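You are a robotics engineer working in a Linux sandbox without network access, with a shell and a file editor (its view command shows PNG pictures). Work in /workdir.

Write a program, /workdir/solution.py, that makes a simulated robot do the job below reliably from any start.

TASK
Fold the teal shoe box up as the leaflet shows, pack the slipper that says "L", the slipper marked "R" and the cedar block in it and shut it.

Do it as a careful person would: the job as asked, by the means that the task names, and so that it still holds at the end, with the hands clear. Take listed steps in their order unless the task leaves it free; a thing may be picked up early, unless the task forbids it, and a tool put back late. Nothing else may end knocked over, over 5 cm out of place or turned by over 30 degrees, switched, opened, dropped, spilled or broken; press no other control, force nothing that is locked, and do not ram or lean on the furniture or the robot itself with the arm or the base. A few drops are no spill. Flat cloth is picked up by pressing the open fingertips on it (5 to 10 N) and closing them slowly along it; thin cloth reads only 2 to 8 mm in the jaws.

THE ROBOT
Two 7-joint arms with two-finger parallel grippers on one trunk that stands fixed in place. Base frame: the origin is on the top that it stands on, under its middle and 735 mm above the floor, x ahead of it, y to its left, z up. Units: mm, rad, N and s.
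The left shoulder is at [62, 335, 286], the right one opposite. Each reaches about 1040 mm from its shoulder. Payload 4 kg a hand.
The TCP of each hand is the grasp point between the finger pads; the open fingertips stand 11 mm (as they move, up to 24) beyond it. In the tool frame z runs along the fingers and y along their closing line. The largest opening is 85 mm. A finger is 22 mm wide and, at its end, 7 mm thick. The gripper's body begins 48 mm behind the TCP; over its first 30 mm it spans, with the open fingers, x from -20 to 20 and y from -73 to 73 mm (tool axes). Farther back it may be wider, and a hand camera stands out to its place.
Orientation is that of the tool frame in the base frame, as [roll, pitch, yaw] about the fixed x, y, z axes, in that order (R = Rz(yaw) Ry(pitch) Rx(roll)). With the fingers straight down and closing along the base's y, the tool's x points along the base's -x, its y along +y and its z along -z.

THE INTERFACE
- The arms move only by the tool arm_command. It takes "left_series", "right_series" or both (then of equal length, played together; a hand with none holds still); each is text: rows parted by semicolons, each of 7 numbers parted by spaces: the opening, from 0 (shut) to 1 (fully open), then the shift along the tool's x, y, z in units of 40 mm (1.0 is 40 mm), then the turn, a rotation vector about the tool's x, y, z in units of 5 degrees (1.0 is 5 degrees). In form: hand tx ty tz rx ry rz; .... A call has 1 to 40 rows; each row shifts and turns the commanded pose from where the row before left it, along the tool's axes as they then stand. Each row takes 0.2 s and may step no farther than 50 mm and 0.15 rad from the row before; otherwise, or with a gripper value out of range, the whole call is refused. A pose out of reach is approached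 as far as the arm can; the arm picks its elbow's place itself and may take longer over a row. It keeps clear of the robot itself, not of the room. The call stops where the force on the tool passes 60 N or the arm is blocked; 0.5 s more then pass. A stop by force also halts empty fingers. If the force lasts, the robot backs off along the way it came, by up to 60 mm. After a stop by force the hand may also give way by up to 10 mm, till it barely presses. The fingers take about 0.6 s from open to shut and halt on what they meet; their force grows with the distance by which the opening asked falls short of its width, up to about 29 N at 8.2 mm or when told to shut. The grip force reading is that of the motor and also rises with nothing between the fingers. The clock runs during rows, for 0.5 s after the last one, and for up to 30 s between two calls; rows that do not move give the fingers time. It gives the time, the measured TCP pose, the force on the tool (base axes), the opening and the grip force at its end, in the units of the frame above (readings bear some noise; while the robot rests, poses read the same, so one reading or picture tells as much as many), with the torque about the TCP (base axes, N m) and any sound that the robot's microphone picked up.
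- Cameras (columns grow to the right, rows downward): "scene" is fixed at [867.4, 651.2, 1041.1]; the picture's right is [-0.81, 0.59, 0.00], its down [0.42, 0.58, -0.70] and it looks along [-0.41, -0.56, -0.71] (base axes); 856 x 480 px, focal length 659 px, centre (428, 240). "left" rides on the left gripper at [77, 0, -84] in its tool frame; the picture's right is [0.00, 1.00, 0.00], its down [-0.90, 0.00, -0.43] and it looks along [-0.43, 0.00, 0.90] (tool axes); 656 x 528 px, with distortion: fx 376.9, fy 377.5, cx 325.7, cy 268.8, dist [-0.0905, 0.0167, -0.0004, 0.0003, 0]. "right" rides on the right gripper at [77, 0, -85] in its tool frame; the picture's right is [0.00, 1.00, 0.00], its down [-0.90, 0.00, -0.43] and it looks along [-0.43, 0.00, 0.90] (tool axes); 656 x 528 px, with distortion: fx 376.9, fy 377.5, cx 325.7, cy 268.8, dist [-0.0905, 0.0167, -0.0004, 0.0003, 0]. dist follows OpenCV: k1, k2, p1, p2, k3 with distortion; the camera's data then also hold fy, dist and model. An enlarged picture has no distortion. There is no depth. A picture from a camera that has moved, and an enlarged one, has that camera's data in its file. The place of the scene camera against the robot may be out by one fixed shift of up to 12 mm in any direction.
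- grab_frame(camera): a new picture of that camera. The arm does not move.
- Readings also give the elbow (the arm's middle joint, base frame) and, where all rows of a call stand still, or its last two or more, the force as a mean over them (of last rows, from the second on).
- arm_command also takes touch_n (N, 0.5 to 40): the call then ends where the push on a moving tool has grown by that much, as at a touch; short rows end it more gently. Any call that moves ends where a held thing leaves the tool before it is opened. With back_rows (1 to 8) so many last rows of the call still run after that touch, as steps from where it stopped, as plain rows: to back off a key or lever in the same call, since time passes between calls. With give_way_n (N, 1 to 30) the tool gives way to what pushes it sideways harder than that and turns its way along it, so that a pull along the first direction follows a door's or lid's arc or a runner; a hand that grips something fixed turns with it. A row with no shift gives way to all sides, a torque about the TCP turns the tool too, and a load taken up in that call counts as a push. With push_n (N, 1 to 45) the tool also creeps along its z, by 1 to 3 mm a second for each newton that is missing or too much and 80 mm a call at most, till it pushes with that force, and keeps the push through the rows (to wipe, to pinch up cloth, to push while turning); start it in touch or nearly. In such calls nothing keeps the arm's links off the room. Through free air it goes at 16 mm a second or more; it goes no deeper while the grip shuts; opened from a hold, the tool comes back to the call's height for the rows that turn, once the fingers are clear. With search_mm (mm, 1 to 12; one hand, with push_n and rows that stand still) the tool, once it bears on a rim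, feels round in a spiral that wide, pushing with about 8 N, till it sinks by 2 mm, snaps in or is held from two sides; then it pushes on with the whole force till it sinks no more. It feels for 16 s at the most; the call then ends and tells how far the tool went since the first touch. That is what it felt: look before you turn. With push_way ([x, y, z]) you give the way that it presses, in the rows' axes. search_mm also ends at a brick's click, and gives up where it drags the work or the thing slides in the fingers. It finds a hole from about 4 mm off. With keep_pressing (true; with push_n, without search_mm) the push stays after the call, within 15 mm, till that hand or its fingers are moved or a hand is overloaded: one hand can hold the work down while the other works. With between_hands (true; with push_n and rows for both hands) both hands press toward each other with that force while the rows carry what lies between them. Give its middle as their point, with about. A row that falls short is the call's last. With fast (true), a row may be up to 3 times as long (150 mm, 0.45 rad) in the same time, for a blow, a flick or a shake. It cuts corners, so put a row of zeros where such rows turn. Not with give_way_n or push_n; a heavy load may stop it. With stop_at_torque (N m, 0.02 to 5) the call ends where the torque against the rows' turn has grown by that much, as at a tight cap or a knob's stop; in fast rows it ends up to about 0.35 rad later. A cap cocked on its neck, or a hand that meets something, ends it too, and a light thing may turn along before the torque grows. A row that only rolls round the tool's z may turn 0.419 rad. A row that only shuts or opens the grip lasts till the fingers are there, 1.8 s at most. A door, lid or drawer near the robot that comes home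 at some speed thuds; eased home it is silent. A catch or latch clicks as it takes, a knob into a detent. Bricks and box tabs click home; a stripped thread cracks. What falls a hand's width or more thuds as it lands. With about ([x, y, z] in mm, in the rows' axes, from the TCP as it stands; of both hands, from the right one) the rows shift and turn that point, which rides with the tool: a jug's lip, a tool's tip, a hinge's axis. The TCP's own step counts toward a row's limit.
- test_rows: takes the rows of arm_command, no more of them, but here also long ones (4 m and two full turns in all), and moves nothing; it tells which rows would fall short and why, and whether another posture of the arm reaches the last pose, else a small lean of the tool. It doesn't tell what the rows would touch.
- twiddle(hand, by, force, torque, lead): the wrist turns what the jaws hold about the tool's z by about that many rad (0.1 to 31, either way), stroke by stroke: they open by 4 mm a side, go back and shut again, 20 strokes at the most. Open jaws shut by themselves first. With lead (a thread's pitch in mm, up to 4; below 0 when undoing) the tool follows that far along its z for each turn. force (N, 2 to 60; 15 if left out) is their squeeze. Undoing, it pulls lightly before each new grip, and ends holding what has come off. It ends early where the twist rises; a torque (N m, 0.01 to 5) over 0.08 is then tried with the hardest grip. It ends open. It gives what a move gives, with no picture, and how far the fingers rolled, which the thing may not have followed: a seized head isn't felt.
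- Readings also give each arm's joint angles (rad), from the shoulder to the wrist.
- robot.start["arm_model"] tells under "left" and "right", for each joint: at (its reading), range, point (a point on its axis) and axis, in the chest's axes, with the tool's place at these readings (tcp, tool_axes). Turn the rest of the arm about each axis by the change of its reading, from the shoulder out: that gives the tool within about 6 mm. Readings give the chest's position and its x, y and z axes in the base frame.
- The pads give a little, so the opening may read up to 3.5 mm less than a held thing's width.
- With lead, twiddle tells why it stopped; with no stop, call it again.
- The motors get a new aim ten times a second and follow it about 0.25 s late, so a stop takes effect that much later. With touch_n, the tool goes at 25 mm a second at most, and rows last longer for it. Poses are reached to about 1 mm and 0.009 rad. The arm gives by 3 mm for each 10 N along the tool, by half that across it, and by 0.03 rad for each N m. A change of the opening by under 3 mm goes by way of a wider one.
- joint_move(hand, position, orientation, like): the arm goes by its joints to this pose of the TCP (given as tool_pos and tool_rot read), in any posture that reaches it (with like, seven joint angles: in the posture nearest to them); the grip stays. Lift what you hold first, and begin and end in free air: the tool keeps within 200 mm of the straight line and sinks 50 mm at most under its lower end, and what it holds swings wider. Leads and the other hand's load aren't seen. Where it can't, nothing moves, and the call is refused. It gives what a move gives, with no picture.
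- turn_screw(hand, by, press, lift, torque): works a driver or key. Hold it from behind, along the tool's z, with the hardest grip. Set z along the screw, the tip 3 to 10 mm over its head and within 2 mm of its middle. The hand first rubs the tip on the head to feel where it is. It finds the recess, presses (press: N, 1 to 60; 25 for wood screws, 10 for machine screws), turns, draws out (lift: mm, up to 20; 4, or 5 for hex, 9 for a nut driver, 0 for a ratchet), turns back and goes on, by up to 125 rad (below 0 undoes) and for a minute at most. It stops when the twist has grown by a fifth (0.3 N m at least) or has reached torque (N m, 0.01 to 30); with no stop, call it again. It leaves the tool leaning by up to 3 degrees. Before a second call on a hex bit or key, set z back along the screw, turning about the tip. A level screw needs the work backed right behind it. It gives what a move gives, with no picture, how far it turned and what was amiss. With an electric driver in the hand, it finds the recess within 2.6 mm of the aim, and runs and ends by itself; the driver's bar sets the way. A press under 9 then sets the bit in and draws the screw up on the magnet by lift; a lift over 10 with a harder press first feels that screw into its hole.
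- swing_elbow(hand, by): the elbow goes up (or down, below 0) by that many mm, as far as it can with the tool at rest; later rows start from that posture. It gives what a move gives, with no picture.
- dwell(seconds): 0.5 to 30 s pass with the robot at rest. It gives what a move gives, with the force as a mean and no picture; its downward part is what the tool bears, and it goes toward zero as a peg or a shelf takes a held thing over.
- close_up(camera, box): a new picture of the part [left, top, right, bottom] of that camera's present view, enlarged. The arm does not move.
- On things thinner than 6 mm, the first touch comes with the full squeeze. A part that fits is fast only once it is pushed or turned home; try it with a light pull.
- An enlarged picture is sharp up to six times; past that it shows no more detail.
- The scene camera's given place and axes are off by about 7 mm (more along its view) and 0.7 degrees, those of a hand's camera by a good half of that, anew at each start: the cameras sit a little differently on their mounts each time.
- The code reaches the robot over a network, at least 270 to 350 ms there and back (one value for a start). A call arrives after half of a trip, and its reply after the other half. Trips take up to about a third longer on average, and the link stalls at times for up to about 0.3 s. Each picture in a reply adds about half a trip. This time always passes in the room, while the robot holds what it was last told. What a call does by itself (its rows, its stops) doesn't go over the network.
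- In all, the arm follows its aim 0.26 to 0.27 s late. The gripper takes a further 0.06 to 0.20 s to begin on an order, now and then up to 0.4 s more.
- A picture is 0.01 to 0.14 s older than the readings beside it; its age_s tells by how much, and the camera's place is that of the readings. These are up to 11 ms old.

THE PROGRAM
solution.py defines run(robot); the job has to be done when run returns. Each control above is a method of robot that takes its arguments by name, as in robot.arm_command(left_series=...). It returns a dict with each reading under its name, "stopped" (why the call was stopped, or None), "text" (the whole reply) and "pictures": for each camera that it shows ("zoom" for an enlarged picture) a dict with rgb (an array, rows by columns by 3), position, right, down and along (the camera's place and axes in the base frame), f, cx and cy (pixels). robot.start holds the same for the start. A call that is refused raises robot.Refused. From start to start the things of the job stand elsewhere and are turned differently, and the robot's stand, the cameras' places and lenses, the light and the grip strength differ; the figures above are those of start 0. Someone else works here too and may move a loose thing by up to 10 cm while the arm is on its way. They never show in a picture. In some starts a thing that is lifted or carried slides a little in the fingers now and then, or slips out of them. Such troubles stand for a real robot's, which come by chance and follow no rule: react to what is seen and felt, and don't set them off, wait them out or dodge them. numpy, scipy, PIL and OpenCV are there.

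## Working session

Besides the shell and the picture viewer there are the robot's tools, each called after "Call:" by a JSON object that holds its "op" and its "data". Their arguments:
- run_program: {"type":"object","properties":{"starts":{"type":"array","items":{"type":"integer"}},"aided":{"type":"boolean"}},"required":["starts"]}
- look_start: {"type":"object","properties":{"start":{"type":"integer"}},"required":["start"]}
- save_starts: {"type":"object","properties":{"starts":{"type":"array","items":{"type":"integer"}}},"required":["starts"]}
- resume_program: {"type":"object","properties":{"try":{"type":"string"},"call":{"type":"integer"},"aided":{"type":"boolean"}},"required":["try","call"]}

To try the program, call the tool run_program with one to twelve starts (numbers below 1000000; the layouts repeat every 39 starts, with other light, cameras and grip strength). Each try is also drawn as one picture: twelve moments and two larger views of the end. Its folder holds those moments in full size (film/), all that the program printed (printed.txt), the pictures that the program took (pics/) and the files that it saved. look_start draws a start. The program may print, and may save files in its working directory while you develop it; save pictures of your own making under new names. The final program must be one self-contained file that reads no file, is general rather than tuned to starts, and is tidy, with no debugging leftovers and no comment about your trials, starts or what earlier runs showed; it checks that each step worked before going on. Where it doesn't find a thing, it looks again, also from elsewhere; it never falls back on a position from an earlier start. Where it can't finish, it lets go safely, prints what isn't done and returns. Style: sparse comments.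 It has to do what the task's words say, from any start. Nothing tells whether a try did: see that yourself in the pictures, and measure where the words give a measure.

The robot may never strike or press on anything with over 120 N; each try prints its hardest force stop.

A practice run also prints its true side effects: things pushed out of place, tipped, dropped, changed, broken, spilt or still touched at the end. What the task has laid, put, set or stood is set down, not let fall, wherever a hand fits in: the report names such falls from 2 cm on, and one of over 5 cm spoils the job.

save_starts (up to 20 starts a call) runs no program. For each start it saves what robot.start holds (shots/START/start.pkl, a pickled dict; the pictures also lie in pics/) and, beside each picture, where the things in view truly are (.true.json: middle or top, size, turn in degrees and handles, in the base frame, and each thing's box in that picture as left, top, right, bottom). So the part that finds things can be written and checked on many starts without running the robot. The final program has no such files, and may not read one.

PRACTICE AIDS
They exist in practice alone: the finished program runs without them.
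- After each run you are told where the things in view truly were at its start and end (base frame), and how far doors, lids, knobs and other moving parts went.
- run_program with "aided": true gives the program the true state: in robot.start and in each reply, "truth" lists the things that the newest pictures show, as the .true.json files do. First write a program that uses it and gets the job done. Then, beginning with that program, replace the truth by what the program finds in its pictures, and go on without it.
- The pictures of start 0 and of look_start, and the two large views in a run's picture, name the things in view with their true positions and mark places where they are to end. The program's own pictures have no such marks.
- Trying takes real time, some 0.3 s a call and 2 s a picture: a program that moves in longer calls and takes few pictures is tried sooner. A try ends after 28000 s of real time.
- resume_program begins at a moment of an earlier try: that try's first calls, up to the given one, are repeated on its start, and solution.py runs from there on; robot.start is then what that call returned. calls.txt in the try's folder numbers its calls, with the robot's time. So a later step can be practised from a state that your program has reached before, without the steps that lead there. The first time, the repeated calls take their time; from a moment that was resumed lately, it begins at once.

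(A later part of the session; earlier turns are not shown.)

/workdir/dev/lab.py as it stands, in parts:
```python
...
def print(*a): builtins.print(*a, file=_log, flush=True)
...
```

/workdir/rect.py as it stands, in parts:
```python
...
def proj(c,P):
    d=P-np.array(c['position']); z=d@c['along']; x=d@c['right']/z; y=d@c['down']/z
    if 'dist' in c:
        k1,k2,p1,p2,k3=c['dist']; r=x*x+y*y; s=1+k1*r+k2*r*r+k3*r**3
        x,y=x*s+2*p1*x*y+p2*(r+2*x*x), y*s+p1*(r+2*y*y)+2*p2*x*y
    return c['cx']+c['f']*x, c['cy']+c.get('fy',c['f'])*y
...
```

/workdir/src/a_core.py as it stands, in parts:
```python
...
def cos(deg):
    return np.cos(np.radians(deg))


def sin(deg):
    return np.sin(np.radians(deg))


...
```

```bash
cd /workdir && grep -n "^def " dev/ops_old.py; cat chk.py top.py rect.py mont.py
```

```text
1:def holds(points, z=150, leans=(0, 15)):
10:def hold(c, n=30):
12:def face(point, out, flip=0, lean=0):
14:def pry(h, out, L, upto=36, force=12):
21:def front_wall(top=144):
32:def pinches(ys=(45, -45), z=150, low=30):
39:def shift(x, y, a):
46:def back_ear(s, top=160):
58:def front_ear(s, top=168):
69:def both(cs_, sl, **kw): return r.play({c.hand: box(c.path[sl]) for c in cs_}, **kw)
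70:def back_ears(top=165, bite=2.5):
84:def side_crease(bite=2):
97:def double_lift(crease, L, bite=3):
104:def back_ears(top=165):
118:def side_crease():
129:def lift_arc(crease, L, angles, lap, bite=3):
131:def side_crease():
143:def side_crease():
156:def roll_path(s, cam=0, x=5):
165:def raise_path(s, cam=0):
169:def run_parts(h, parts, steps, shots=()):
174:def back_and_side(s):
183:def swung(pose, pivot, axis, deg):
186:def ear_swing(s, a0, a1, lean, h=45, rr=56):
189:def back_up(s):
197:def roll(h, s):
201:def ear_swing(s, a0, a1, lean, cam=0, h=42, rr=48, z=190):
205:def back_up(s):
214:def back_roles(s):
216:def back_up(s):
225:def front_wall(top=172):
import pickle,sys
for f in ('a_core','b_arm','c_blank','e_plan'): exec(open(f'/workdir/src/{f}.py').read())
def hand_boxes(gap):
    t=tip_length(gap); g=gap/2; B=[]
    for s in (1,-1):
        Y=lambda a,b: sorted((s*a,s*b))
        B+=[('tip',[-11,11],Y(g,g+6.5),[t-6,t]),('pad',[-11,11],Y(g,g+12.5),[t-44,t-6])]
        for k in range(6):
            u=(k+.5)/6; B.append(('link',[-20,20],Y(g*(1-u)+8*u if k<4 else 0,(g+28)*(1-u)+(62+11*gap/85)*u+3),[(t-44)*(1-(k+1)/6)-62*(k+1)/6,(t-44)*(1-k/6)-62*k/6]))
    B+=[('palm',[-20,20],[-62-11*gap/85,62+11*gap/85],[-78,-62]),('palm',[-20,20],[-30,30],[-62,-48]),('body',[-40,40],[-40,40],[-330,-78]),('aux',[-55,0],[-25,25],[-121,-80]),('cam',[0,95],[-24,24],[-125,-78])]
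    return B
def cloud(angles,d=3):
    out={}
    for n,(R,sh) in fold(angles).items():
        o=PANELS[n].outline; lo,hi=o.min(0),o.max(0); poly=o[:,:2].astype(np.float32)
        pts=[(x,y,1.5) for x in np.arange(lo[0],hi[0],d) for y in np.arange(lo[1],hi[1],d) if cv2.pointPolygonTest(poly,(x,y),False)>=0]
        pts+=[a+(b-a)*t for a,b in zip(o,np.roll(o,1,0)) for t in np.linspace(0,1,int(np.linalg.norm(b-a)/d)+2)]
        out[n]=np.array(pts)@R.T+sh
    return out
def hit(pose,angles,lim=10,C=None):
    C=C or cloud(angles); res={}
    for n,P in C.items():
        L=(P-pose.p)@pose.R
        for part,*b in hand_boxes(pose.gap):
            b=np.array(b); q=np.abs(L-b.mean(1))-(b[:,1]-b[:,0])/2
            d=(np.linalg.norm(np.maximum(q,0),axis=1)+np.minimum(q.max(1),0)).min()-1.5
            if d<lim: res[n,part]=min(res.get((n,part),99),d)
    for part,*b in hand_boxes(pose.gap):
        z=min((pose.p+pose.R@np.array(c))[2] for c in itertools.product(*b))
        if z<lim: res['table',part]=min(z,res.get(('table',part),99))
    return ' '.join(f"{n if isinstance(n,str) else n[0]+'%+d'%n[1]}/{p}:{d:.0f}" for (n,p),d in res.items())
def state(**k):
    a={}
    for n,v in k.items():
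        n=n.replace('_',' ')
        if n in PANELS: a[n]=v
        else: a[n,1],a[n,-1]=v if isinstance(v,tuple) else (v,v)
    return a
import json,cv2,numpy as np,sys
from rect import proj
ims=[]
for s in map(int,sys.argv[1:]):
    f=f'shots/{s}/pics/000_scene'; c=json.load(open(f+'.json')); im=cv2.imread(f+'.png')
    k=5
    xs,ys=np.meshgrid(np.arange(-50,700,k),np.arange(-950,950,k),indexing='ij')
    u,v=proj(c,np.stack([xs,ys,xs*0],-1)); o=cv2.remap(im,np.float32(u),np.float32(v),cv2.INTER_AREA)
    for x in range(0,700,100):
        for y in range(-900,950,100): cv2.circle(o,((y+950)//k,(x+50)//k),1 if x%500==0 or y%500==0 else 0,(0,0,255),-1)
    cv2.putText(o,str(s),(3,14),0,.5,(0,255,255),2); ims.append(o)
while len(ims)%5: ims.append(ims[0]*0)
cv2.imwrite('/tmp/m.png',np.vstack([np.hstack(ims[i:i+5]) for i in range(0,len(ims),5)]))
import json,cv2,numpy as np,sys
def proj(c,P):
    d=P-np.array(c['position']); z=d@c['along']; x=d@c['right']/z; y=d@c['down']/z
    if 'dist' in c:
        k1,k2,p1,p2,k3=c['dist']; r=x*x+y*y; s=1+k1*r+k2*r*r+k3*r**3
        x,y=x*s+2*p1*x*y+p2*(r+2*x*x), y*s+p1*(r+2*y*y)+2*p2*x*y
    return c['cx']+c['f']*x, c['cy']+c.get('fy',c['f'])*y
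def rect(f,ctr,yaw,X=(-380,170),Y=(-280,280),k=2,z=3):
    c=json.load(open(f+'.json')); im=cv2.imread(f+'.png')
    xs,ys=np.meshgrid(np.arange(*X,1/k),np.arange(*Y,1/k),indexing='ij'); a=np.radians(yaw-90)
    P=np.stack([ctr[0]+xs*np.cos(a)-ys*np.sin(a),ctr[1]+xs*np.sin(a)+ys*np.cos(a),xs*0+z],-1)
    u,v=proj(c,P); o=cv2.remap(im,np.float32(u-.5),np.float32(v-.5),cv2.INTER_CUBIC)
    o=cv2.convertScaleAbs(o,alpha=1.5)
    for x in range(-400,400,20):
        for y in range(-400,400,20):
            cv2.circle(o,(int((y-Y[0])*k),int((x-X[0])*k)),2 if x%100==0 and y%100==0 else 0,(0,0,255),-1)
    return o
if __name__=='__main__':
    o=rect('runs/004_start6/pics/002_right',(340,126),91.3)
    cv2.imwrite('/tmp/m.png',o)
    for f,ctr,yaw in [('runs/004_start6/pics/002_right',(340,126),91.3),('runs/004_start6/pics/009_right',(340,126),91.3),('shots/14/pics/000_scene',(280,-57),103)]:
        o=rect(f,ctr,yaw).astype(float); o=cv2.medianBlur(o.astype(np.float32),5)
        m=((o[...,1]-o[...,2])/(o.sum(2)+1)>0.07).astype(np.uint8)
        c=max(cv2.findContours(m,0,1)[0],key=cv2.contourArea)
        print([(float(p[1]/2-380),float(p[0]/2-280)) for p in cv2.approxPolyDP(c,2.5,True)[:,0]])
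import sys,cv2,numpy as np,glob,os
cols=int(sys.argv[1]); w=int(sys.argv[2]); fs=sys.argv[3:]
ims=[cv2.imread(f) for f in fs]
ims=[cv2.resize(i,(w,int(w*i.shape[0]/i.shape[1])),interpolation=cv2.INTER_AREA) for i in ims]
h=max(i.shape[0] for i in ims)
ims=[np.pad(i,((0,h-i.shape[0]),(0,0),(0,0))) for i in ims]
for i,f in zip(ims,fs): cv2.putText(i,os.path.basename(f)[:-4],(4,18),0,0.6,(0,0,255),2)
while len(ims)%cols: ims.append(ims[0]*0)
cv2.imwrite('/tmp/m.png',np.vstack([np.hstack(ims[i:i+cols]) for i in range(0,len(ims),cols)]))
```

```bash
cd /workdir && sed -n 1,45p dev/ops_old.py; sed -n 225,240p dev/ops_old.py; for i in 026 027 028 033; do echo "#### $i"; cat runs/${i}_start14/log.txt | cut -c1-190; done
```

```text
def holds(points, z=150, leans=(0, 15)):
    role = {}
    for lean in leans:
        for p in points:
            for cam in range(0, 360, 45 if lean else 90):
                for sg in (SIDES if lean else [1]):
                    pose = tip_at(vec(*p, 9 + 11 * sin(lean)), attitude(cam, lean * sg, cam))
                    role[p, cam, lean * sg] = [raised(pose, z), pose]
    return role
def hold(c, n=30):
    mv(c.hand, c.path[1:], step=30); r.push(c.hand, -EZ, n, keep=True)
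def face(point, out, flip=0, lean=0):
    return tip_at(point + turn(EZ, out) @ EX * 11 + EZ * 6.5 * abs(sin(lean)), attitude(out + flip, lean, 0))
def pry(h, out, L, upto=36, force=12):
    n = box.R @ turn(EZ, out) @ EX
    r.push(h, -EZ, 3)
    r.push(h, -n, force); rep('push', h)
    a = r.aim[h]
    arc = [moved(a, n * L * (cos(t) - 1) + EZ * L * sin(t)) for t in np.arange(0, upto + .1, 1.5 * 73 / L)]
    r.push(h, -n, force, arc + [moved(arc[-1], -n * d) for d in range(1, 7)]); rep('pried', h)
def front_wall(top=144):
    def on(a, y, flip): return face(vec(74 + 58 * cos(a) + 1.5 * sin(a), y, 1.5 + 58 * sin(a) - 1.5 * cos(a)), 0, flip)
    best = []
    for s in SIDES:
        role = {f: [face(vec(154, -30 * s, 150), 0, f), face(vec(154, -30 * s, 6), 0, f), on(70, -30 * s, f), on(90, 45 * s, f)] + [on(a, 45 * s, f) for a in (105, 120, 132, top, 120, 95, 70)] + [face(vec(100, 45 * s, 150), 0, f)] for f in (0, 180)}
        roles = [role, holds([(-45, -55 * s)])]
        best.append((pl.cast(roles, box)[0], s, roles))
    w, o = cast(*max(best)[2]); hold(o); h = w.hand
    mv(h, w.path[1], step=30); pry(h, 0, 73)
    mv(h, w.path[2:8], step=10); rep('over', h)
    mv(h, w.path[8:], step=20); up(o.hand, 150); rep('front', h); setbox()
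def pinches(ys=(45, -45), z=150, low=30):
    role = {}
    for y in ys:
        for cam in (90, -90):
            R = attitude(cam); pose = Pose(vec(92, y, low + 24), R, 70)
            role[y, cam] = [raised(pose, z), pose, Pose(vec(76, y, low + 24), R, 60), Pose(vec(74, y, low + 24), R, 0)]
    return role
def shift(x, y, a):
    goal = Place(x, y, a)
    way = [Place(*(box.c + (goal.c - box.c) * t)[:2], box.angle + (a - box.angle) * t) for t in np.linspace(0.2, 1, 5)]
    role = {k: p + [box.local(w(p[-1])) for w in way] for k, p in pinches().items()}
    c, = cast(role); h = c.hand
    mv(h, c.path[1:4], step=30); r.grip(h, 0); rep('pinch', h); mv(h, c.path[4:], step=20, swing=0.1); rep('shift', h)
    r.grip(h, 70); up(h, 150); setbox(); rep('shifted', h)
def front_wall(top=172):
    def on(a, y, flip): return face(vec(74 + 52 * cos(a) + 1.5 * sin(a), y, 1.5 + 52 * sin(a) - 1.5 * cos(a)), 0, flip)
    best = []
    for s in SIDES:
        role = {f: [face(vec(154, -30 * s, 150), 0, f), face(vec(154, -30 * s, 6), 0, f), on(70, -30 * s, f), on(90, 45 * s, f)] + [on(a, 45 * s, f) for a in (110, 130, 145, 155, 165, top, 150, 120, 95, 70)] + [face(vec(100, 45 * s, 150), 0, f)] for f in (0, 180)}
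        roles = [role, holds([(-30, -62 * s)])]
        best.append((pl.cast(roles, box)[0], s, roles))
    w, o = cast(*max(best)[2]); hold(o); h = w.hand
    mv(h, w.path[1], step=30); pry(h, 0, 73)
    mv(h, w.path[2:6], step=10); rep('over', h)
    for i in range(6, 10): mv(h, w.path[i], step=6); rep('over', h)
    see('over')
    mv(h, w.path[10:], step=20); up(o.hand, 150); rep('front', h); setbox(); see('rest')
#### 026
cast 0.30 [('right', 0, 0.29), ('left', ((-30, 62), 90, 15), 0.27)] 0.1s
9 push tip [158.2  29.8   0.1] g0.0 F [12.1 -0.4  0.7] Fo [-2.7  5.3 28.7] box [280, -57, 2] a13 t0 
10 pried tip [141.7  28.6  45.7] g0.0 F [13.  -3.4  5.5] Fo [-3.3  4.4 30.1] box [280, -58, 2] a13 t0 fw=39
11 over tip [ 47.6 -44.4  43.3] g0.0 F [2.2 1.6 1.7] Fo [-3.5  2.5 28.1] box [278, -60, 2] a11 t0 fw=130
12 over tip [ 40.5 -44.5  37.5] g0.0 F [ 6.  -1.6  6.7] Fo [-3.5  4.1 28.5] box [278, -60, 2] a11 t0 fw=140 lfe=-8 rfe=-8
13 over tip [ 36.8 -44.4  32.6] g0.0 F [ 7.1  0.6 14.7] Fo [-3.5  2.9 29.1] box [278, -60, 2] a11 t0 fw=146 lfe=-22 rfe=-22
14 over tip [ 33.  -44.3  26.6] g0.0 F [ 5.7 -1.4 18.2] Fo [-3.   2.6 28.6] box [278, -60, 2] a11 t0 fw=153 lfe=-47 rfe=-47
15 over tip [ 30.  -44.2  19.5] g0.0 F [ 2.8 -2.  19.8] Fo [-4.3  1.8 28.3] box [278, -60, 2] a11 t0 fw=161 lfe=-76 rfe=-76
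18 front tip [102.8 -44.9 149.2] g0.0 F [ 0.8 -0.3  0.1] Fo [ 0.5  0.5 -0.5] box [278, -59, 2] a11 t0 fw=89 lfe=-38 rfe=-38
#### 027
cast 0.30 [('left', (45, 90), 0.3)] 0.0s
5 s1 tip [75.  44.5 33.1] g49.3 F [0.5 0.  0. ] Fo [-0.4 -0.1 -0.3] box [278, -59, 2] a11 t0 fw=89 lfe=-38 rfe=-38
7 s2 tip [156.  -16.4  30.2] g3.0 F [-0.6 -0.1  1. ] Fo [-0.4 -0.3  0.3] box [360, -90, 2] a0 t0 fw=90
9 shifted tip [ 75.   45.7 149.4] g50.0 F [ 0.3 -0.3 -0.1] Fo [-0.1  1.2 -0.4] box [360, -90, 2] a0 t0 fw=89
cast 0.29 [('left', 0, 0.3), ('right', 22, 0.26)] 0.1s
12 s1 tip [-104.7  196.3    4.4] g0.2 F [-0.4  0.6 -0.5] Fo [-0.3 -0.2 -0.3] box [360, -90, 2] a0 t0 
13 s2 tip [-103.9  171.4   43.1] g0.2 F [-0.3  4.5  3. ] Fo [ 0.3 -4.2  2.9] box [360, -90, 2] a0 t0 lbe=38 rbe=38
14 s3 tip [-104.2  189.1    1. ] g0.2 F [0.6 0.1 0.1] Fo [ 0.  -0.2  0.6] box [360, -91, 2] a0 t0 lbe=14 rbe=14
15 s4 tip [-104.3  166.    35.6] g0.2 F [-0.1  2.6 -0.1] Fo [ 0.5  0.  -0.7] box [359, -91, 2] a0 t0 lbe=46 rbe=45
16 s5 tip [-103.1   70.4    9.6] g0.2 F [ 1.  -0.1  0.7] Fo [0.6 1.  1.2] box [359, -91, 2] a0 t0 lbe=169 rbe=171
17 s6 tip [-104.5  136.2  149.6] g0.2 F [-0.8 -0.6  1.1] Fo [-0.1  0.4 -0.8] box [359, -91, 2] a0 t0 lbe=87 rbe=88
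cast 0.24 [('left', 90, 0.3), ('right', (-70, -90), 0.27)] 0.0s
20 s1 tip [ 73.7 -68.8  10.8] g49.9 F [ 0.2 -0.9  0.6] Fo [ 0.8 -0.5  0.2] box [359, -91, 2] a0 t0 
23 s1 tip [121.2  96.6  29.3] g0.2 F [0.3 0.5 1.1] Fo [-3.1 -0.5 22. ] box [359, -92, 2] a0 t0 fw=90
24 s2 tip [47.8 64.4 29.9] g0.2 F [-1.4  1.1  4.4] Fo [-2.8 -1.  20.7] box [359, -92, 2] a0 t0 rfe=167
25 s3 tip [ 31.9 127.8 150.7] g0.2 F [-0.6 -0.2  0.3] Fo [-3.6 -2.  19.9] box [359, -92, 2] a0 t0 rfe=87
27 ear tip [ 32.2 127.8 150.1] g0.2 F [-0.9  0.  -0.1] Fo [-0.2  0.1  1. ] box [358, -92, 2] a0 t0 
cast 0.24 [('right', -90, 0.3), ('left', (70, 90), 0.3)] 0.0s
31 s1 tip [74.1 70.2 10.1] g50.6 F [-0.8  0.   1. ] Fo [0.2 0.2 0.4] box [358, -92, 2] a0 t0 
34 s1 tip [121.3 -97.5  28. ] g0.0 F [0.4 0.1 0.4] Fo [-4.7  4.4 20.3] box [358, -92, 2] a0 t0 
35 s2 tip [ 48.1 -64.1  29.8] g0.0 F [-1.  -3.1  5.7] Fo [-3.7  5.  21.3] box [358, -92, 2] a0 t0 lfe=167
36 s3 tip [  31.9 -129.3  150. ] g0.0 F [-1.  -0.1 -0.6] Fo [-4.2  3.1 20.2] box [359, -92, 2] a0 t0 lfe=87
38 ear tip [  32.  -129.4  149.5] g0.0 F [-0.1  0.9  0.4] Fo [-0.7  0.9 -0.2] box [357, -92, 2] a0 t0 fw=91
cast 0.33 [('left', 0, 0.3), ('right', 0, 0.3)] 0.0s
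42 s1 tip [  0.6 280.4   5.2] g0.0 F [ 0.4  0.2 -0.2] Fo [ 0.2 -0.2 -0.3] box [357, -92, 2] a0 t0 
43 s2 tip [ -0.  269.8  -0.6] g0.0 F [-0.4  4.   8. ] Fo [-0.4 -2.6  2.9] box [357, -92, 2] a0 t0 
44 s3 tip [ -1.2 249.4  53.5] g0.0 F [-0.3  4.6  2. ] Fo [-0.6 -5.7  3.2] box [357, -92, 2] a0 t0 liw=17 lwt=28 rfe=86 riw=16 row=1 rwt=28
45 s4 tip [ -1.1 275.    0.2] g0.0 F [-0.1  0.7  0.2] Fo [ 0.8  0.4 -0.3] box [357, -92, 2] a0 t0 liw=3 lwt=9 riw=2 row=0 rwt=8
46 s5 tip [  0.4 196.5  64.7] g0.0 F [-0.6  1.4  0.6] Fo [-0.4 -1.9  0.8] box [356, -94, 2] a0 t0 fw=90 lfe=86 liw=15 low=6 lwt=66 riw=15 row=6 rwt=66
47 s6 tip [  0.4 146.   20.6] g0.0 F [0.7 0.2 2.3] Fo [-0.3 -1.7  1.9] box [355, -93, 2] a0 t0 lfe=92 liw=14 low=0 lwt=146 rfe=92 riw=13 row=0 rwt=146
48 s7 tip [ -0.5 216.1   5.1] g0.0 F [ 0.3 -0.3  0.4] Fo [-0.1 -0.7  0.4] box [355, -94, 2] a0 t0 lfe=87 liw=5 lwt=75 rfe=87 riw=5 rwt=75
49 s8 tip [ -0.8 208.9  -0.6] g0.0 F [-0.6  3.2  5.2] Fo [-0.3 -2.5  3.3] box [355, -94, 2] a0 t0 lwt=78 rwt=78
50 s9 tip [  0.1 178.4  48.9] g0.0 F [0.8 1.  0.5] Fo [ 0.1 -1.   0.7] box [354, -93, 2] a0 t0 lbe=86 liw=6 low=3 lwt=100 rbe=87 rfe=86 riw=6 row=4 rwt=100
51 s10 tip [  2.  216.2 170.6] g0.0 F [ 0.1  0.4 -0.1] Fo [-0.4  0.1  0.3] box [354, -93, 2] a0 t0 liw=5 low=0 lwt=75 riw=4 row=0 rwt=74
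cast 0.29 [('left', (-10, -5), 0.3), ('right', 10, 0.26)] 0.1s
56 s2 tip [-86.7 105.9  52. ] g2.9 F [-1.  -0.2 -0.6] Fo [0.3 0.4 0. ] box [357, -92, 2] a0 t0 bw=32 l=-36 rbe=90
61 s2 tip [ -56.4 -106.8   50.9] g3.0 F [-3.7 -0.9  7.9] Fo [ 0.7 -0.1 -0.4] box [355, -89, 3] a3 t1 bw=62 lbe=87 lfe=86 lwt=74 l=-35 rbe=88
66 s5 tip [-30.2 105.   29.4] g2.6 F [-0.4  0.4  0.7] Fo [ 0.6 -0.1  0.3] box [355, -89, 2] a3 t1 bw=89 rbe=90
67 held tip [-29.3 104.5  26.9] g3.1 F [ 1.1  2.1 14.8] Fo [ 0.9 -1.3  0.4] box [356, -89, 2] a3 t0 bw=90
solo right 0 0.29
69 s1 tip [   6.2 -211.9    7.8] g0.0 F [-0.3  0.8 -0.4] Fo [ 0.7  2.5 14.4] box [356, -89, 2] a3 t0 l=-46
70 s2 tip [   4.6 -114.4   63. ] g0.0 F [-0.  -0.3 -0.5] Fo [ 1.7  2.3 13.5] box [357, -89, 2] a3 t0 low=1 lwt=77 rbe=91
73 s3 tip [   3.9 -205.7   95.4] g0.0 F [0.4 0.7 0.1] Fo [ 1.4  1.4 13.7] box [357, -89, 2] a3 t0 bw=91 liw=2 low=0 lwt=58
74 s4 tip [   3.6 -131.3   63.5] g85.2 F [-0.3  0.  -0.1] Fo [ 1.4  1.7 13.4] box [357, -89, 2] a3 t0 lwt=57
76 s5 tip [  4.2 -73.8  84.4] g85.2 F [-0.3  0.3 -0.3] Fo [ 0.6  1.3 12.6] box [357, -89, 2] a3 t0 
78 s6 tip [  4.6 -88.   77.6] g56.4 F [ 0.7 -0.6 -0.3] Fo [ 0.4  1.6 12.8] box [357, -89, 2] a3 t0 lfe=87 lwt=58
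79 s7 tip [  4.4 -86.4  48.8] g50.4 F [-0.9 -0.1  0.4] Fo [ 1.   1.2 13.4] box [357, -89, 2] a3 t0 
81 s8 tip [  4.9 -93.4  35.3] g36.1 F [-0.8  1.   0.5] Fo [ 0.5  1.1 14.4] box [357, -89, 2] a3 t0 
83 s9 tip [   4.8 -105.3   33.6] g12.4 F [-0.5 -0.4 -0.9] Fo [-0.   1.3 14.1] box [357, -89, 2] a3 t0 
85 squeezed tip [   4.8 -105.2   33.4] g3.4 F [-0.1  0.8  0.6] Fo [ 0.4  2.2 13.1] box [357, -89, 2] a3 t0 lbe=90 lfe=90
#### 028
cast 0.33 [('left', 0, 0.3), ('right', 0, 0.3)] 0.0s
5 s1 tip [  1.1 280.9   4.4] g0.0 F [0.4 0.1 0.2] Fo [ 0.1 -0.7  0.1] box [357, -92, 2] a0 t0 fw=91 lbe=87 lfe=87 rbe=88 rfe=87
6 s2 tip [ -0.4 270.4  -0.6] g0.0 F [0.7 6.9 7.1] Fo [-0.5 -4.9  3.2] box [357, -92, 2] a0 t0 
7 s3 tip [ -1.2 249.5  53.8] g0.0 F [-0.2  5.8  3.2] Fo [-1.5 -7.   4.8] box [357, -91, 2] a0 t0 liw=25 lwt=22 rfe=86 riw=22 rwt=24
8 s4 tip [ -1.5 275.2   0.5] g0.0 F [-0.6  0.2 -0.4] Fo [-0.5 -0.4 -0.1] box [357, -91, 2] a0 t0 liw=8 lwt=6 riw=6 rwt=7
9 s5 tip [ -0.2 197.   64.6] g0.0 F [0.4 1.2 0.4] Fo [-0.3 -2.5  0.7] box [356, -92, 2] a0 t0 fw=90 liw=59 low=7 lwt=25 riw=22 row=7 rwt=60
10 s6 tip [  1.  144.6   8.6] g0.0 F [-1.4  2.2  4.6] Fo [-0.3  1.2  1.9] box [356, -91, 2] a0 t0 lfe=86 liw=154 low=0 lwt=23 rfe=111 riw=20 row=0 rwt=155
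11 s7 tip [ -0.4 211.3 149.7] g0.0 F [ 0.6 -0.5 -0.5] Fo [ 0.1 -1.  -0.3] box [356, -91, 2] a0 t0 fw=89 liw=80 lwt=11 rfe=87 riw=9 rwt=81
cast 0.32 [('left', 0, 0.29), ('right', 0, 0.29)] 0.0s
14 s1 tip [ -0.5 184.1  47.3] g50.4 F [-0.2  0.5 -0.1] Fo [-0.1 -0.7 -0.9] box [356, -91, 2] a0 t0 
15 pinch tip [ -0.4 184.7  43.4] g2.8 F [0.8 1.5 0.6] Fo [ 0.4 -0.4  0. ] box [355, -88, 2] a0 t0 lbe=86 lwt=10 rbe=87 rfe=86 riw=8 rwt=82
16 s2 tip [ -0.2 159.5  93.6] g2.8 F [0.9 3.9 0.2] Fo [-0.6 -5.   2.5] box [355, -93, 7] a0 t3 liw=50 low=45 riw=2 row=30 rwt=66
19 s3 tip [ -0.7 176.9  67.7] g2.8 F [ 0.   2.4 -0.4] Fo [-0.3 -1.7  0.4] box [355, -88, 2] a0 t0 liw=68 low=18 riw=5 row=19 rwt=70
21 s4 tip [ -0.2 177.  162.4] g60.3 F [0.7 0.9 0.7] Fo [ 0.   0.2 -0.2] box [355, -88, 2] a0 t0 riw=7 row=12 rwt=71
cast 0.29 [('left', (-10, -5), 0.3), ('right', 10, 0.27)] 0.1s
26 s2 tip [-86.1 104.8  52. ] g2.6 F [ 0.1 -1.3  0. ] Fo [0.2 0.9 0.9] box [356, -88, 2] a0 t0 bw=31 l=-35 rbe=90
31 s2 tip [ -56.8 -105.6   51.7] g3.3 F [-2.  -2.1  8.1] Fo [-0.2 -0.9 -0.5] box [358, -87, 2] a1 t1 bw=63 lbe=90 llw=1 low=17 l=-34 rbe=88
36 s5 tip [-29.6 105.6  30.9] g2.9 F [0.9 1.2 2.2] Fo [-0.2 -0.2  0. ] box [359, -87, 2] a1 t0 bw=88 lbe=87 rbe=90 row=11
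37 held tip [-30.1 105.3  30.2] g3.2 F [ 2.1  3.8 15.9] Fo [ 0.4  0.6 -0.7] box [360, -87, 2] a1 t0 bw=89
solo right 0 0.29
39 s1 tip [   6.  -157.8   37.5] g85.2 F [-0.3 -0.7 -0.7] Fo [ 1.3  3.3 16.1] box [360, -87, 2] a1 t0 fw=88 l=-44
41 s2 tip [   4.1 -141.1   36.6] g85.2 F [-0.4 -0.9 -0.4] Fo [ 1.7  1.9 15.8] box [360, -87, 2] a1 t0 liw=78 low=18
42 s3 tip [  5.8 -75.8  86.5] g85.2 F [ 0.3 -1.9  0.2] Fo [ 1.2  1.9 14.5] box [360, -87, 2] a1 t0 lbe=90 lfe=89 low=88
44 s4 tip [  5.1 -88.   78.6] g56.2 F [ 0.7 -1.7 -0.7] Fo [ 1.   2.2 14.5] box [360, -86, 2] a1 t0 bw=90 low=87 rbe=91
45 s5 tip [  5.2 -86.5  50.8] g49.6 F [-0.3 -1.7 -0.2] Fo [ 0.6  1.6 14.1] box [360, -86, 2] a1 t0 liw=108 lwt=14
47 s6 tip [  4.7 -91.6  36.8] g36.5 F [ 0.3  2.  -0.4] Fo [ 0.7  2.1 13.3] box [360, -86, 2] a1 t0 lfe=90 liw=129 low=89 lwt=16
49 s7 tip [   4.8 -101.9   35.6] g14.7 F [-0.5  3.8  1. ] Fo [ 0.6  2.6 14.7] box [360, -87, 2] a1 t0 low=90 lwt=41 rbe=90
51 squeezed tip [   4.7 -105.    35. ] g9.3 F [ 0.3 -1.8  0.2] Fo [ 0.6  1.3 15.9] box [360, -87, 2] a1 t0 liw=123 lwt=56
#### 033
solo right 0 0.29
3 s1 tip [   1.2 -159.4   34.1] g85.2 F [-0.2 -0.1  0.6] Fo [ 1.9  1.8 16.4] box [360, -87, 2] a1 t0 bw=89 fw=88 lbe=87 lfe=86 liw=68 llw=1 low=17 lwt=10 l=-44 rbe=90 rfe=86 riw=7 row=11 rwt
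4 s2 tip [ -0.2 -75.7  87.1] g85.2 F [ 0.6 -1.7 -1.3] Fo [ 0.5  2.1 13.9] box [360, -87, 2] a1 t0 lbe=90 lfe=90 liw=77 low=88
   >> 5 arm_command ['stopped in row 20 (right hand): the held thing left the tool; the commanded pose is now the measured one']
5 s3 tip [  0.2 -93.9  23.7] g47.8 F [ 1.6 -3.3  1. ] Fo [ 0.7  1.3 14.3] box [361, -86, 2] a2 t0 liw=131 low=90 lwt=22 rbe=91
6 s4 tip [  -0.7 -105.4   21. ] g8.9 F [-0.4  0.2 -1.3] Fo [ 0.8  1.1 13.2] box [360, -87, 2] a1 t0 bw=90 liw=123 lwt=56 rbe=90
7 s5 tip [  -1.6 -105.    15.5] g10.8 F [ 0.2 -0.7  0.8] Fo [ 0.6  1.8 15.9] box [360, -88, 2] a1 t0 liw=122
   >> 8 arm_command ['stopped in row 5 (right hand): the held thing left the tool; the commanded pose is now the measured one']
   >> 9 arm_command ['heard: click, click']
9 s6 tip [   0.8 -105.4    7.4] g9.9 F [-8.  -3.  40.1] Fo [ 2.   2.3 15. ] box [360, -88, 2] a1 t0 liw=93 lwt=88
10 s7 tip [  -0.3 -105.8   11.3] g9.4 F [-1.1  0.7 -2.5] Fo [ 0.8  2.  15.9] box [360, -88, 3] a1 t1 lwt=87
14 off tip [-34.4 106.6 165.7] g30.0 F [ 0.1 -0.4  0.2] Fo [ 0.7  0.4 15.7] box [361, -87, 2] a1 t0 bw=85 lwt=88 l=-43 rbe=88
solo left 0 0.29
17 s1 tip [ -0.3 160.2  33.4] g85.1 F [ 0.4  0.8 -0.6] Fo [-2.5 -0.9 12.1] box [360, -87, 2] a1 t0 
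18 s2 tip [ 0.4 76.3 86.7] g85.1 F [ 0.3  0.8 -0.3] Fo [-5.2 -0.3 18.8] box [361, -87, 2] a1 t0 rbe=89 rfe=89 riw=8 row=87 rwt=81
19 s3 tip [ 1.2 91.5 25.2] g49.7 F [-0.5  4.5 10.4] Fo [-6.5 -1.7 14.8] box [361, -87, 2] a1 t0 rbe=92 rfe=90 riw=50 row=90 rwt=99
20 s4 tip [  0.4 105.3  24.8] g9.4 F [0.5 1.3 3.8] Fo [-2.3  1.2 15.1] box [361, -87, 2] a1 t0 rbe=90 riw=108 rwt=72
   >> 21 arm_command ['heard: click, click']
21 s5 tip [ -0.6 105.3  16.5] g9.4 F [-0.1  2.6  0.7] Fo [-3.5 -1.8 16. ] box [361, -87, 2] a1 t0 riw=96 rwt=84
22 s6 tip [  2.2 104.3   7. ] g9.7 F [-6.4  7.3 31.8] Fo [-1.3 -2.2 17.8] box [362, -88, 2] a1 t0 riw=86 rwt=94
23 s7 tip [ -0.3 104.3  10.9] g9.7 F [ 1.  -0.2 -0.8] Fo [-1.4 -1.8 12.3] box [361, -88, 3] a1 t1 riw=87
26 done tip [ -0.6 105.8 171.8] g40.3 F [ 0.1 -0.4  1.4] Fo [0.6 0.7 0.2] box [361, -87, 2] a1 t0 lwt=87 riw=86
34 True tip [ 28.2 487.1 299.6] g40.3 F [ 0.3  0.3 -0.6] Fo [-0.7  1.  -0.6] box [361, -87, 2] a1 t0 l=-42 tf=-1
cast -0.37 [('left', (5, 0), 0.26), ('right', (5, 12), 0.25)] 0.1s
37 s1 tip [-59.1 142.8 165.8] g10.2 F [-0.1 -0.4 -0.7] Fo [-0.8  0.5 -0.1] box [425, -99, 2] a-6 t0 l=-36 rlw=1
39 grips tip [-58.3 142.6 165.7] g0.0 F [-0.2 -0.3  0.4] Fo [-0.2 -0.3  0.1] box [425, -99, 2] a-6 t0 
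41 s2 tip [-21.5 113.7 159.8] g0.0 F [ 0.3 -0.3  0.1] Fo [ 0.3 -1.   1.3] box [425, -99, 2] a-6 t0 
43 grips tip [-21.3 113.7 160.8] g30.0 F [-0.5 -0.7 -0.3] Fo [-0.9  0.   0.3] box [425, -99, 2] a-6 t0 
44 s3 tip [ 28.8 129.8 179.6] g30.0 F [-0.1 -0.2  0.5] Fo [-0.3 -0.3 -0.5] box [425, -99, 2] a-6 t0 
49 True tip [-95.8 492.6 299.8] g30.0 F [ 0.4 -0.5  0. ] Fo [0.7 0.1 0.2] box [425, -99, 2] a-6 t0 
cast 0.23 [('right', (0, 90), 0.23)] 0.0s
52 s1 tip [-170.9   -0.2  226.4] g85.3 F [ 0.  -0.2  0.3] Fo [ 0.4  0.3 -0.1] box [426, -99, 2] a-6 t0 l=-38
54 pinch tip [-171.    -0.1  213.2] g0.1 F [-0.2 -0.  -0.3] Fo [-0.2  0.2  0.1] box [426, -99, 2] a-6 t0 
55 s2 tip [-161.3   -0.9  212.3] g0.1 F [ 0.2  0.1 -0.4] Fo [-0.8  0.8  0. ] box [426, -99, 2] a-6 t0 
57 s3 tip [-143.9   -0.6  284.4] g60.4 F [-0.5  0.8 -0.4] Fo [ 0.8 -0.5  0.4] box [426, -99, 2] a-6 t0 
63 True tip [-97.8 491.3 299.6] g30.0 F [-0.3 -0.7  0.1] Fo [ 0.6  1.1 -0.4] box [426, -99, 2] a-6 t0 
```

```bash
cd /workdir && python3 top.py 0 1 2 3 4 5 6 7 8 9 10 11 12 13 14 15 16 17 18 19 20 21 22 23 24 25 26 27 28 29 30 31 32 33 34 35 36 37 38
```

```text
(no output)
```

View /tmp/m.png

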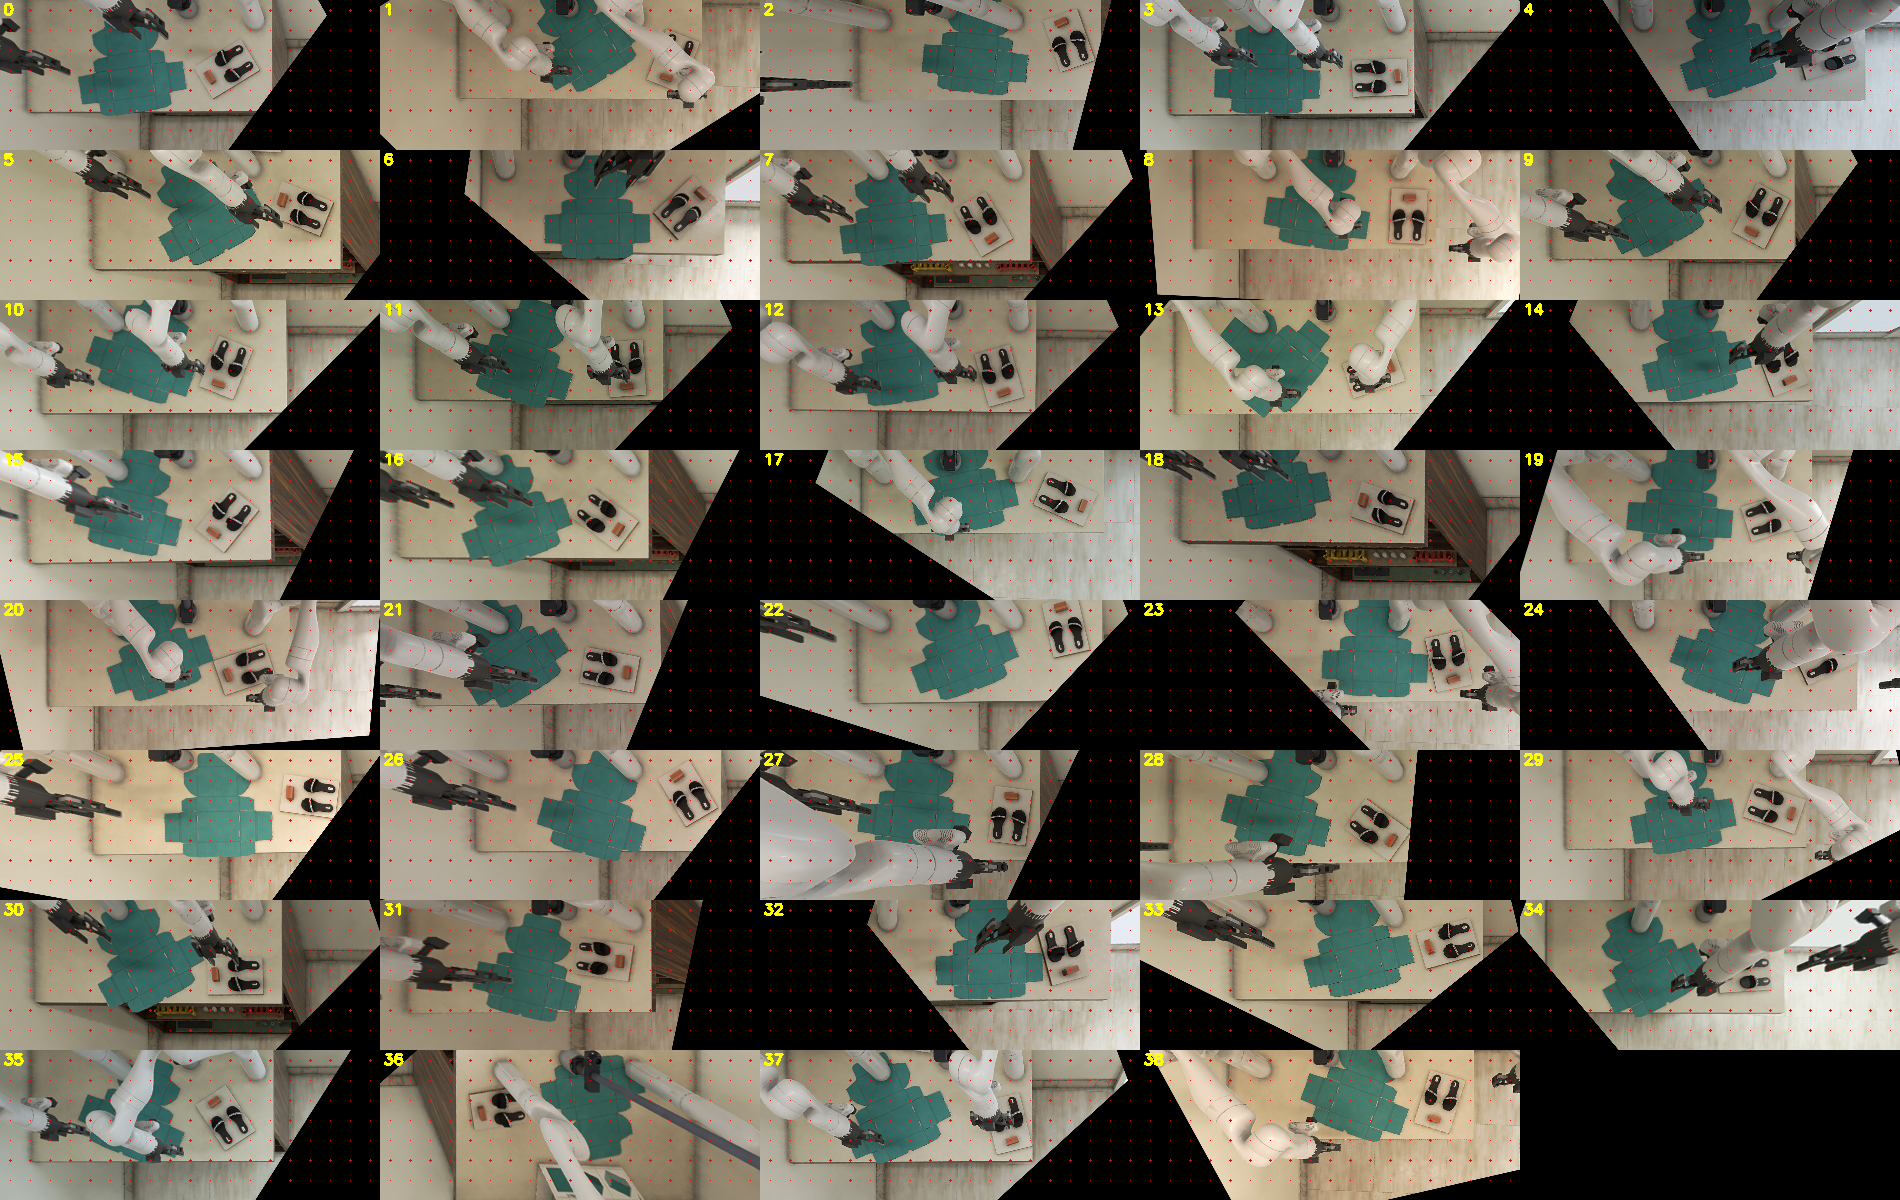

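```bash
cd /workdir
grep -o "dict_keys([^)]*)" runs/004_start6/printed.txt | head -3; python3 - <<'E'
import pickle,cv2,numpy as np,json
ims=[]
for s in (0,1,4,6,8,13,17,18,20,24,30,36):
    st=pickle.load(open(f'shots/{s}/start.pkl','rb'))
    row=[]
    for c in ('scene','left','right'):
        im=st['pictures'][c]['rgb'][:,:,::-1]
        row.append(cv2.resize(im,(int(im.shape[1]*150/im.shape[0]),150),interpolation=cv2.INTER_AREA))
    ims.append(np.hstack(row))
cv2.imwrite('/tmp/m.png',np.vstack([np.hstack(ims[i:i+3]) for i in range(0,12,3)]))
print({k:(v if k!='rgb' else v.shape) for k,v in st['pictures']['left'].items()})
print({k:(v if k!='rgb' else v.shape) for k,v in st['pictures']['scene'].items()})
for t in json.load(open('shots/0/pics/000_scene.true.json'))['things']:
    if 'teal shoe box ' not in t['name']: print(t)
E
```

```text
dict_keys(['stopped', 'text', 'clock', 'left_tool_pos', 'left_tool_rot', 'left_contact_force', 'left_ft_torque', 'left_width', 'left_grasp_force', 'left_joint angles', 'left_elbow', 'right_tool_pos', 'right_tool_rot', 'right_contact_force', 'right_ft_torque', 'right_width', 'right_grasp_force', 'right_joint angles', 'right_elbow', "right joints allow a turn about the tool's z of", 'chest position', 'chest axes', 'truth', 'pictures'])
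dict_keys([])
dict_keys(['', 'slipper', 'inside', 'cedar block', 'left outer wall', 'left front ear', 'left wall top', 'front wall', 'left inner wall', 'left back ear', 'white work board', 'back wall', 'right outer wall', 'right front ear', 'right inner wall', 'right wall top', 'right back ear', 'left lid wing', 'lid', 'tuck flap'])
{'position': array([375. , -82.9, 360.5]), 'right': array([-7.e-04,  1.e+00,  4.e-04]), 'down': array([9.024e-01, 5.000e-04, 4.309e-01]), 'along': array([ 4.309e-01,  7.000e-04, -9.024e-01]), 'f': 376.9, 'cx': 325.7, 'cy': 268.8, 'fy': 377.5, 'dist': array([-0.0905,  0.0167, -0.0004,  0.0003,  0.    ]), 'model': 'radial', 'age_s': 0.03, 'rgb': (528, 656, 3)}
{'position': array([ -847.8, -1146.1,  1039.2]), 'right': array([ 0.6644, -0.7474,  0.    ]), 'down': array([-0.3832, -0.3406, -0.8586]), 'along': array([ 0.6417,  0.5704, -0.5127]), 'f': 659.4, 'cx': 428.0, 'cy': 240.0, 'age_s': 0.045, 'rgb': (480, 856, 3)}
{'name': 'teal shoe box', 'centre': [363.0, -275.0, 2.0], 'size': [216.0, 148.0, 3.0], 'yaw': 98.0, 'tilt': 0, 'foot_top_z': [0.0, 3.0], 'box': [305, 190, 420, 272]}
{'name': 'slipper', 'centre': [315.0, 255.0, 25.0], 'size': [152.0, 64.0, 34.0], 'yaw': -58.0, 'tilt': 0, 'foot_top_z': [8.0, 42.0], 'box': [502, 355, 587, 401]}
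{'name': 'slipper', 'centre': [235.0, 206.0, 25.0], 'size': [152.0, 64.0, 34.0], 'yaw': -61.0, 'tilt': 0, 'foot_top_z': [8.0, 42.0], 'box': [517, 318, 598, 360]}
{'name': 'cedar block', 'centre': [345.0, 115.0, 17.0], 'size': [60.0, 30.0, 17.0], 'yaw': -145.0, 'tilt': 0, 'foot_top_z': [8.0, 25.0], 'box': [469, 320, 493, 352]}
{'name': 'white work board', 'centre': [298.0, 192.0, 4.0], 'size': [180.0, 270.0, 8.0], 'yaw': -149.0, 'tilt': 0, 'foot_top_z': [0.0, 8.0], 'box': [441, 298, 609, 421]}
```

View /tmp/m.png

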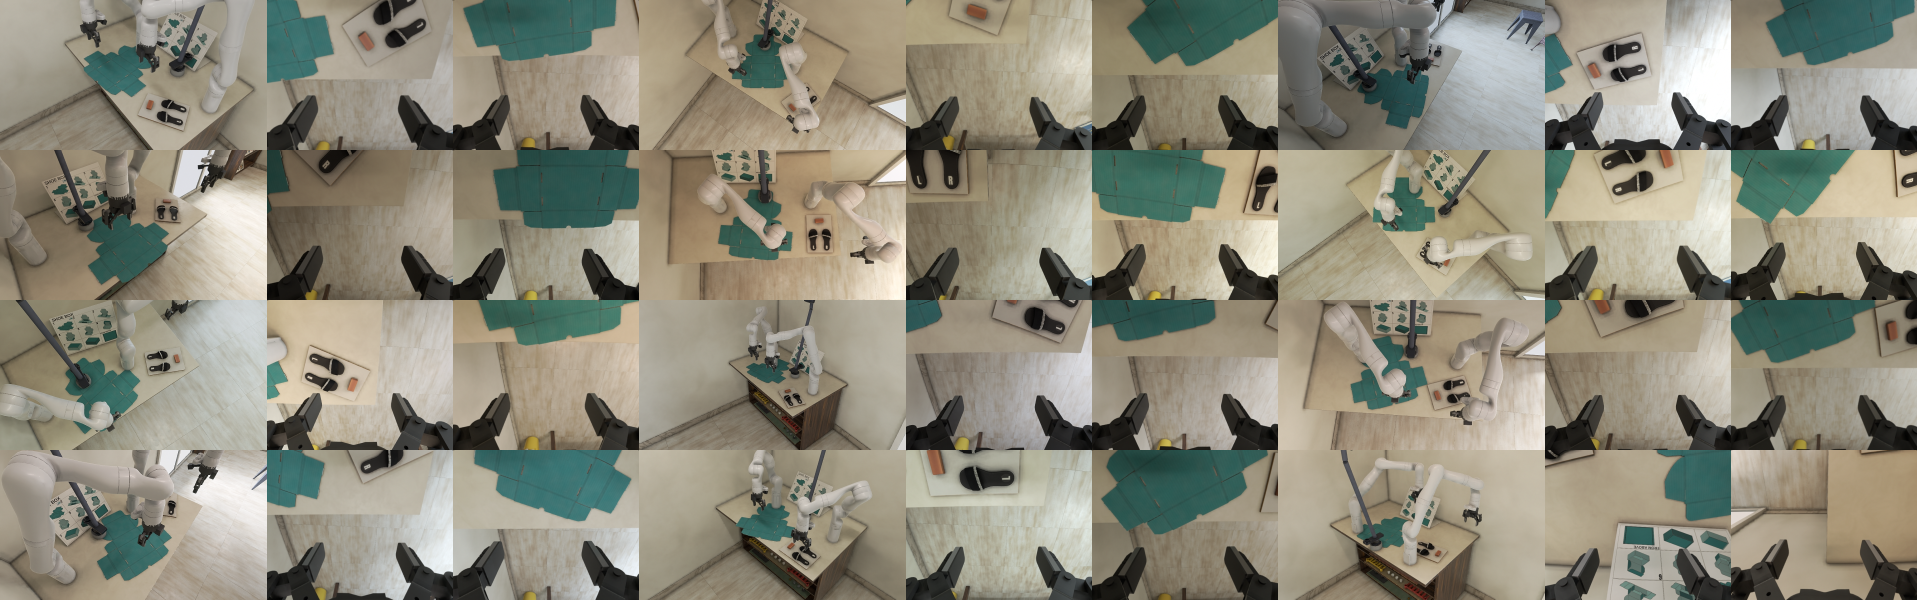

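```bash
cd /workdir && cat > /tmp/col.py <<'E'
import pickle,cv2,numpy as np,json,sys
sys.path.insert(0,'/workdir')
from rect import proj
np.set_printoptions(precision=2,suppress=True,linewidth=200)
out={k:[] for k in ('teal','block','sole','board','finger')}
for s in range(39):
    st=pickle.load(open(f'shots/{s}/start.pkl','rb'))
    for c in ('left','right'):
        p=st['pictures'][c]; im=cv2.GaussianBlur(p['rgb'].astype(np.float32),(0,0),1)+4
        flat=im[::4,::4].reshape(-1,3); pale=flat[flat.min(1)>=np.percentile(flat.min(1),70)]; white=np.median(pale,0)
        L=np.log(im/white); F=np.stack([L[...,1]-L[...,0],L[...,2]-L[...,0],np.exp(L.max(2))],-1)
        for t in json.load(open(f'shots/{s}/pics/000_{c}.true.json'))['things']:
            k={'teal shoe box':'teal','cedar block':'block','slipper':'sole','white work board':'board'}.get(t['name'])
            if not k: continue
            a=np.radians(t['yaw']); P=np.array(t['centre']); ex=np.array([np.cos(a),np.sin(a),0]); ey=np.array([-ex[1],ex[0],0])
            if k=='block': P[2]=25
            if k=='board': P=P+ex*80+ey*125; P[2]=8
            if k=='sole': P=P+ex*28; P[2]=20
            u,v=proj(p,P)
            if 5<u<650 and 5<v<320: out[k].append(np.median(F[int(v)-3:int(v)+4,int(u)-3:int(u)+4].reshape(-1,3),0))
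        out['finger'].append(np.median(F[400:410,110:120].reshape(-1,3),0))
for k,v in out.items(): print(k,len(v)); print(np.percentile(v,[0,5,50,95,100],axis=0).T)
E
python3 /tmp/col.py; python3 - <<'E'
import pickle,cv2,numpy as np
ims=[]
for i in (0,1):
    p=pickle.load(open(f'/workdir/runs/035_start14/p{i}.pkl','rb'))
    if isinstance(p,tuple): p=p[0]
    ims.append(p['rgb'][:,:,::-1])
cv2.imwrite('/tmp/m.png',np.hstack(ims))
E
ls runs/043_start14 runs/043_start14/pics runs/042_start14/pics | head -80; cat runs/043_start14/printed.txt | tail -5
```

```text
teal 25
[[0.62 0.63 0.67 0.71 0.75]
 [0.62 0.67 0.72 0.78 0.83]
 [0.52 0.54 0.65 0.74 0.77]]
block 28
[[-0.51 -0.5  -0.43 -0.38 -0.36]
 [-0.81 -0.79 -0.63 -0.5  -0.46]
 [ 0.52  0.63  0.75  0.86  0.9 ]]
sole 37
[[-0.09 -0.08 -0.03 -0.    0.01]
 [-0.14 -0.11 -0.02  0.07  0.08]
 [ 0.1   0.11  0.14  0.64  0.66]]
board 24
[[-0.07 -0.06 -0.01  0.    0.01]
 [-0.17 -0.17 -0.03  0.02  0.03]
 [ 0.66  0.79  0.91  1.03  1.04]]
finger 78
[[-0.08 -0.06 -0.01  0.05  0.06]
 [-0.22 -0.17 -0.03  0.08  0.12]
 [ 0.11  0.15  0.35  0.83  0.97]]
runs/042_start14/pics:
223_scene.json
223_scene.png
224_zoom.json
224_zoom.png
234_zoom.json
234_zoom.png
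245_zoom.json
245_zoom.png
258_zoom.json
258_zoom.png
264_zoom.json
264_zoom.png
266_zoom.json
266_zoom.png
268_zoom.json
268_zoom.png
273_zoom.json
273_zoom.png
277_zoom.json
277_zoom.png
282_zoom.json
282_zoom.png
284_zoom.json
284_zoom.png
286_zoom.json
286_zoom.png
298_zoom.json
298_zoom.png
301_zoom.json
301_zoom.png

runs/043_start14:
calls.txt
film
film.png
log.txt
pics
printed.txt
solution.py
v01_a.png
v02_t2.png
v03_t3.png
v04_t4.png
v05_p.png
v06_look.png
v07_end.png

runs/043_start14/pics:
282_scene.json
282_scene.png
283_zoom.json
283_zoom.png
286_zoom.json
286_zoom.png
288_zoom.json
288_zoom.png
290_zoom.json
290_zoom.png
294_zoom.json
294_zoom.png
305_zoom.json
305_zoom.png
308_zoom.json
308_zoom.png
```

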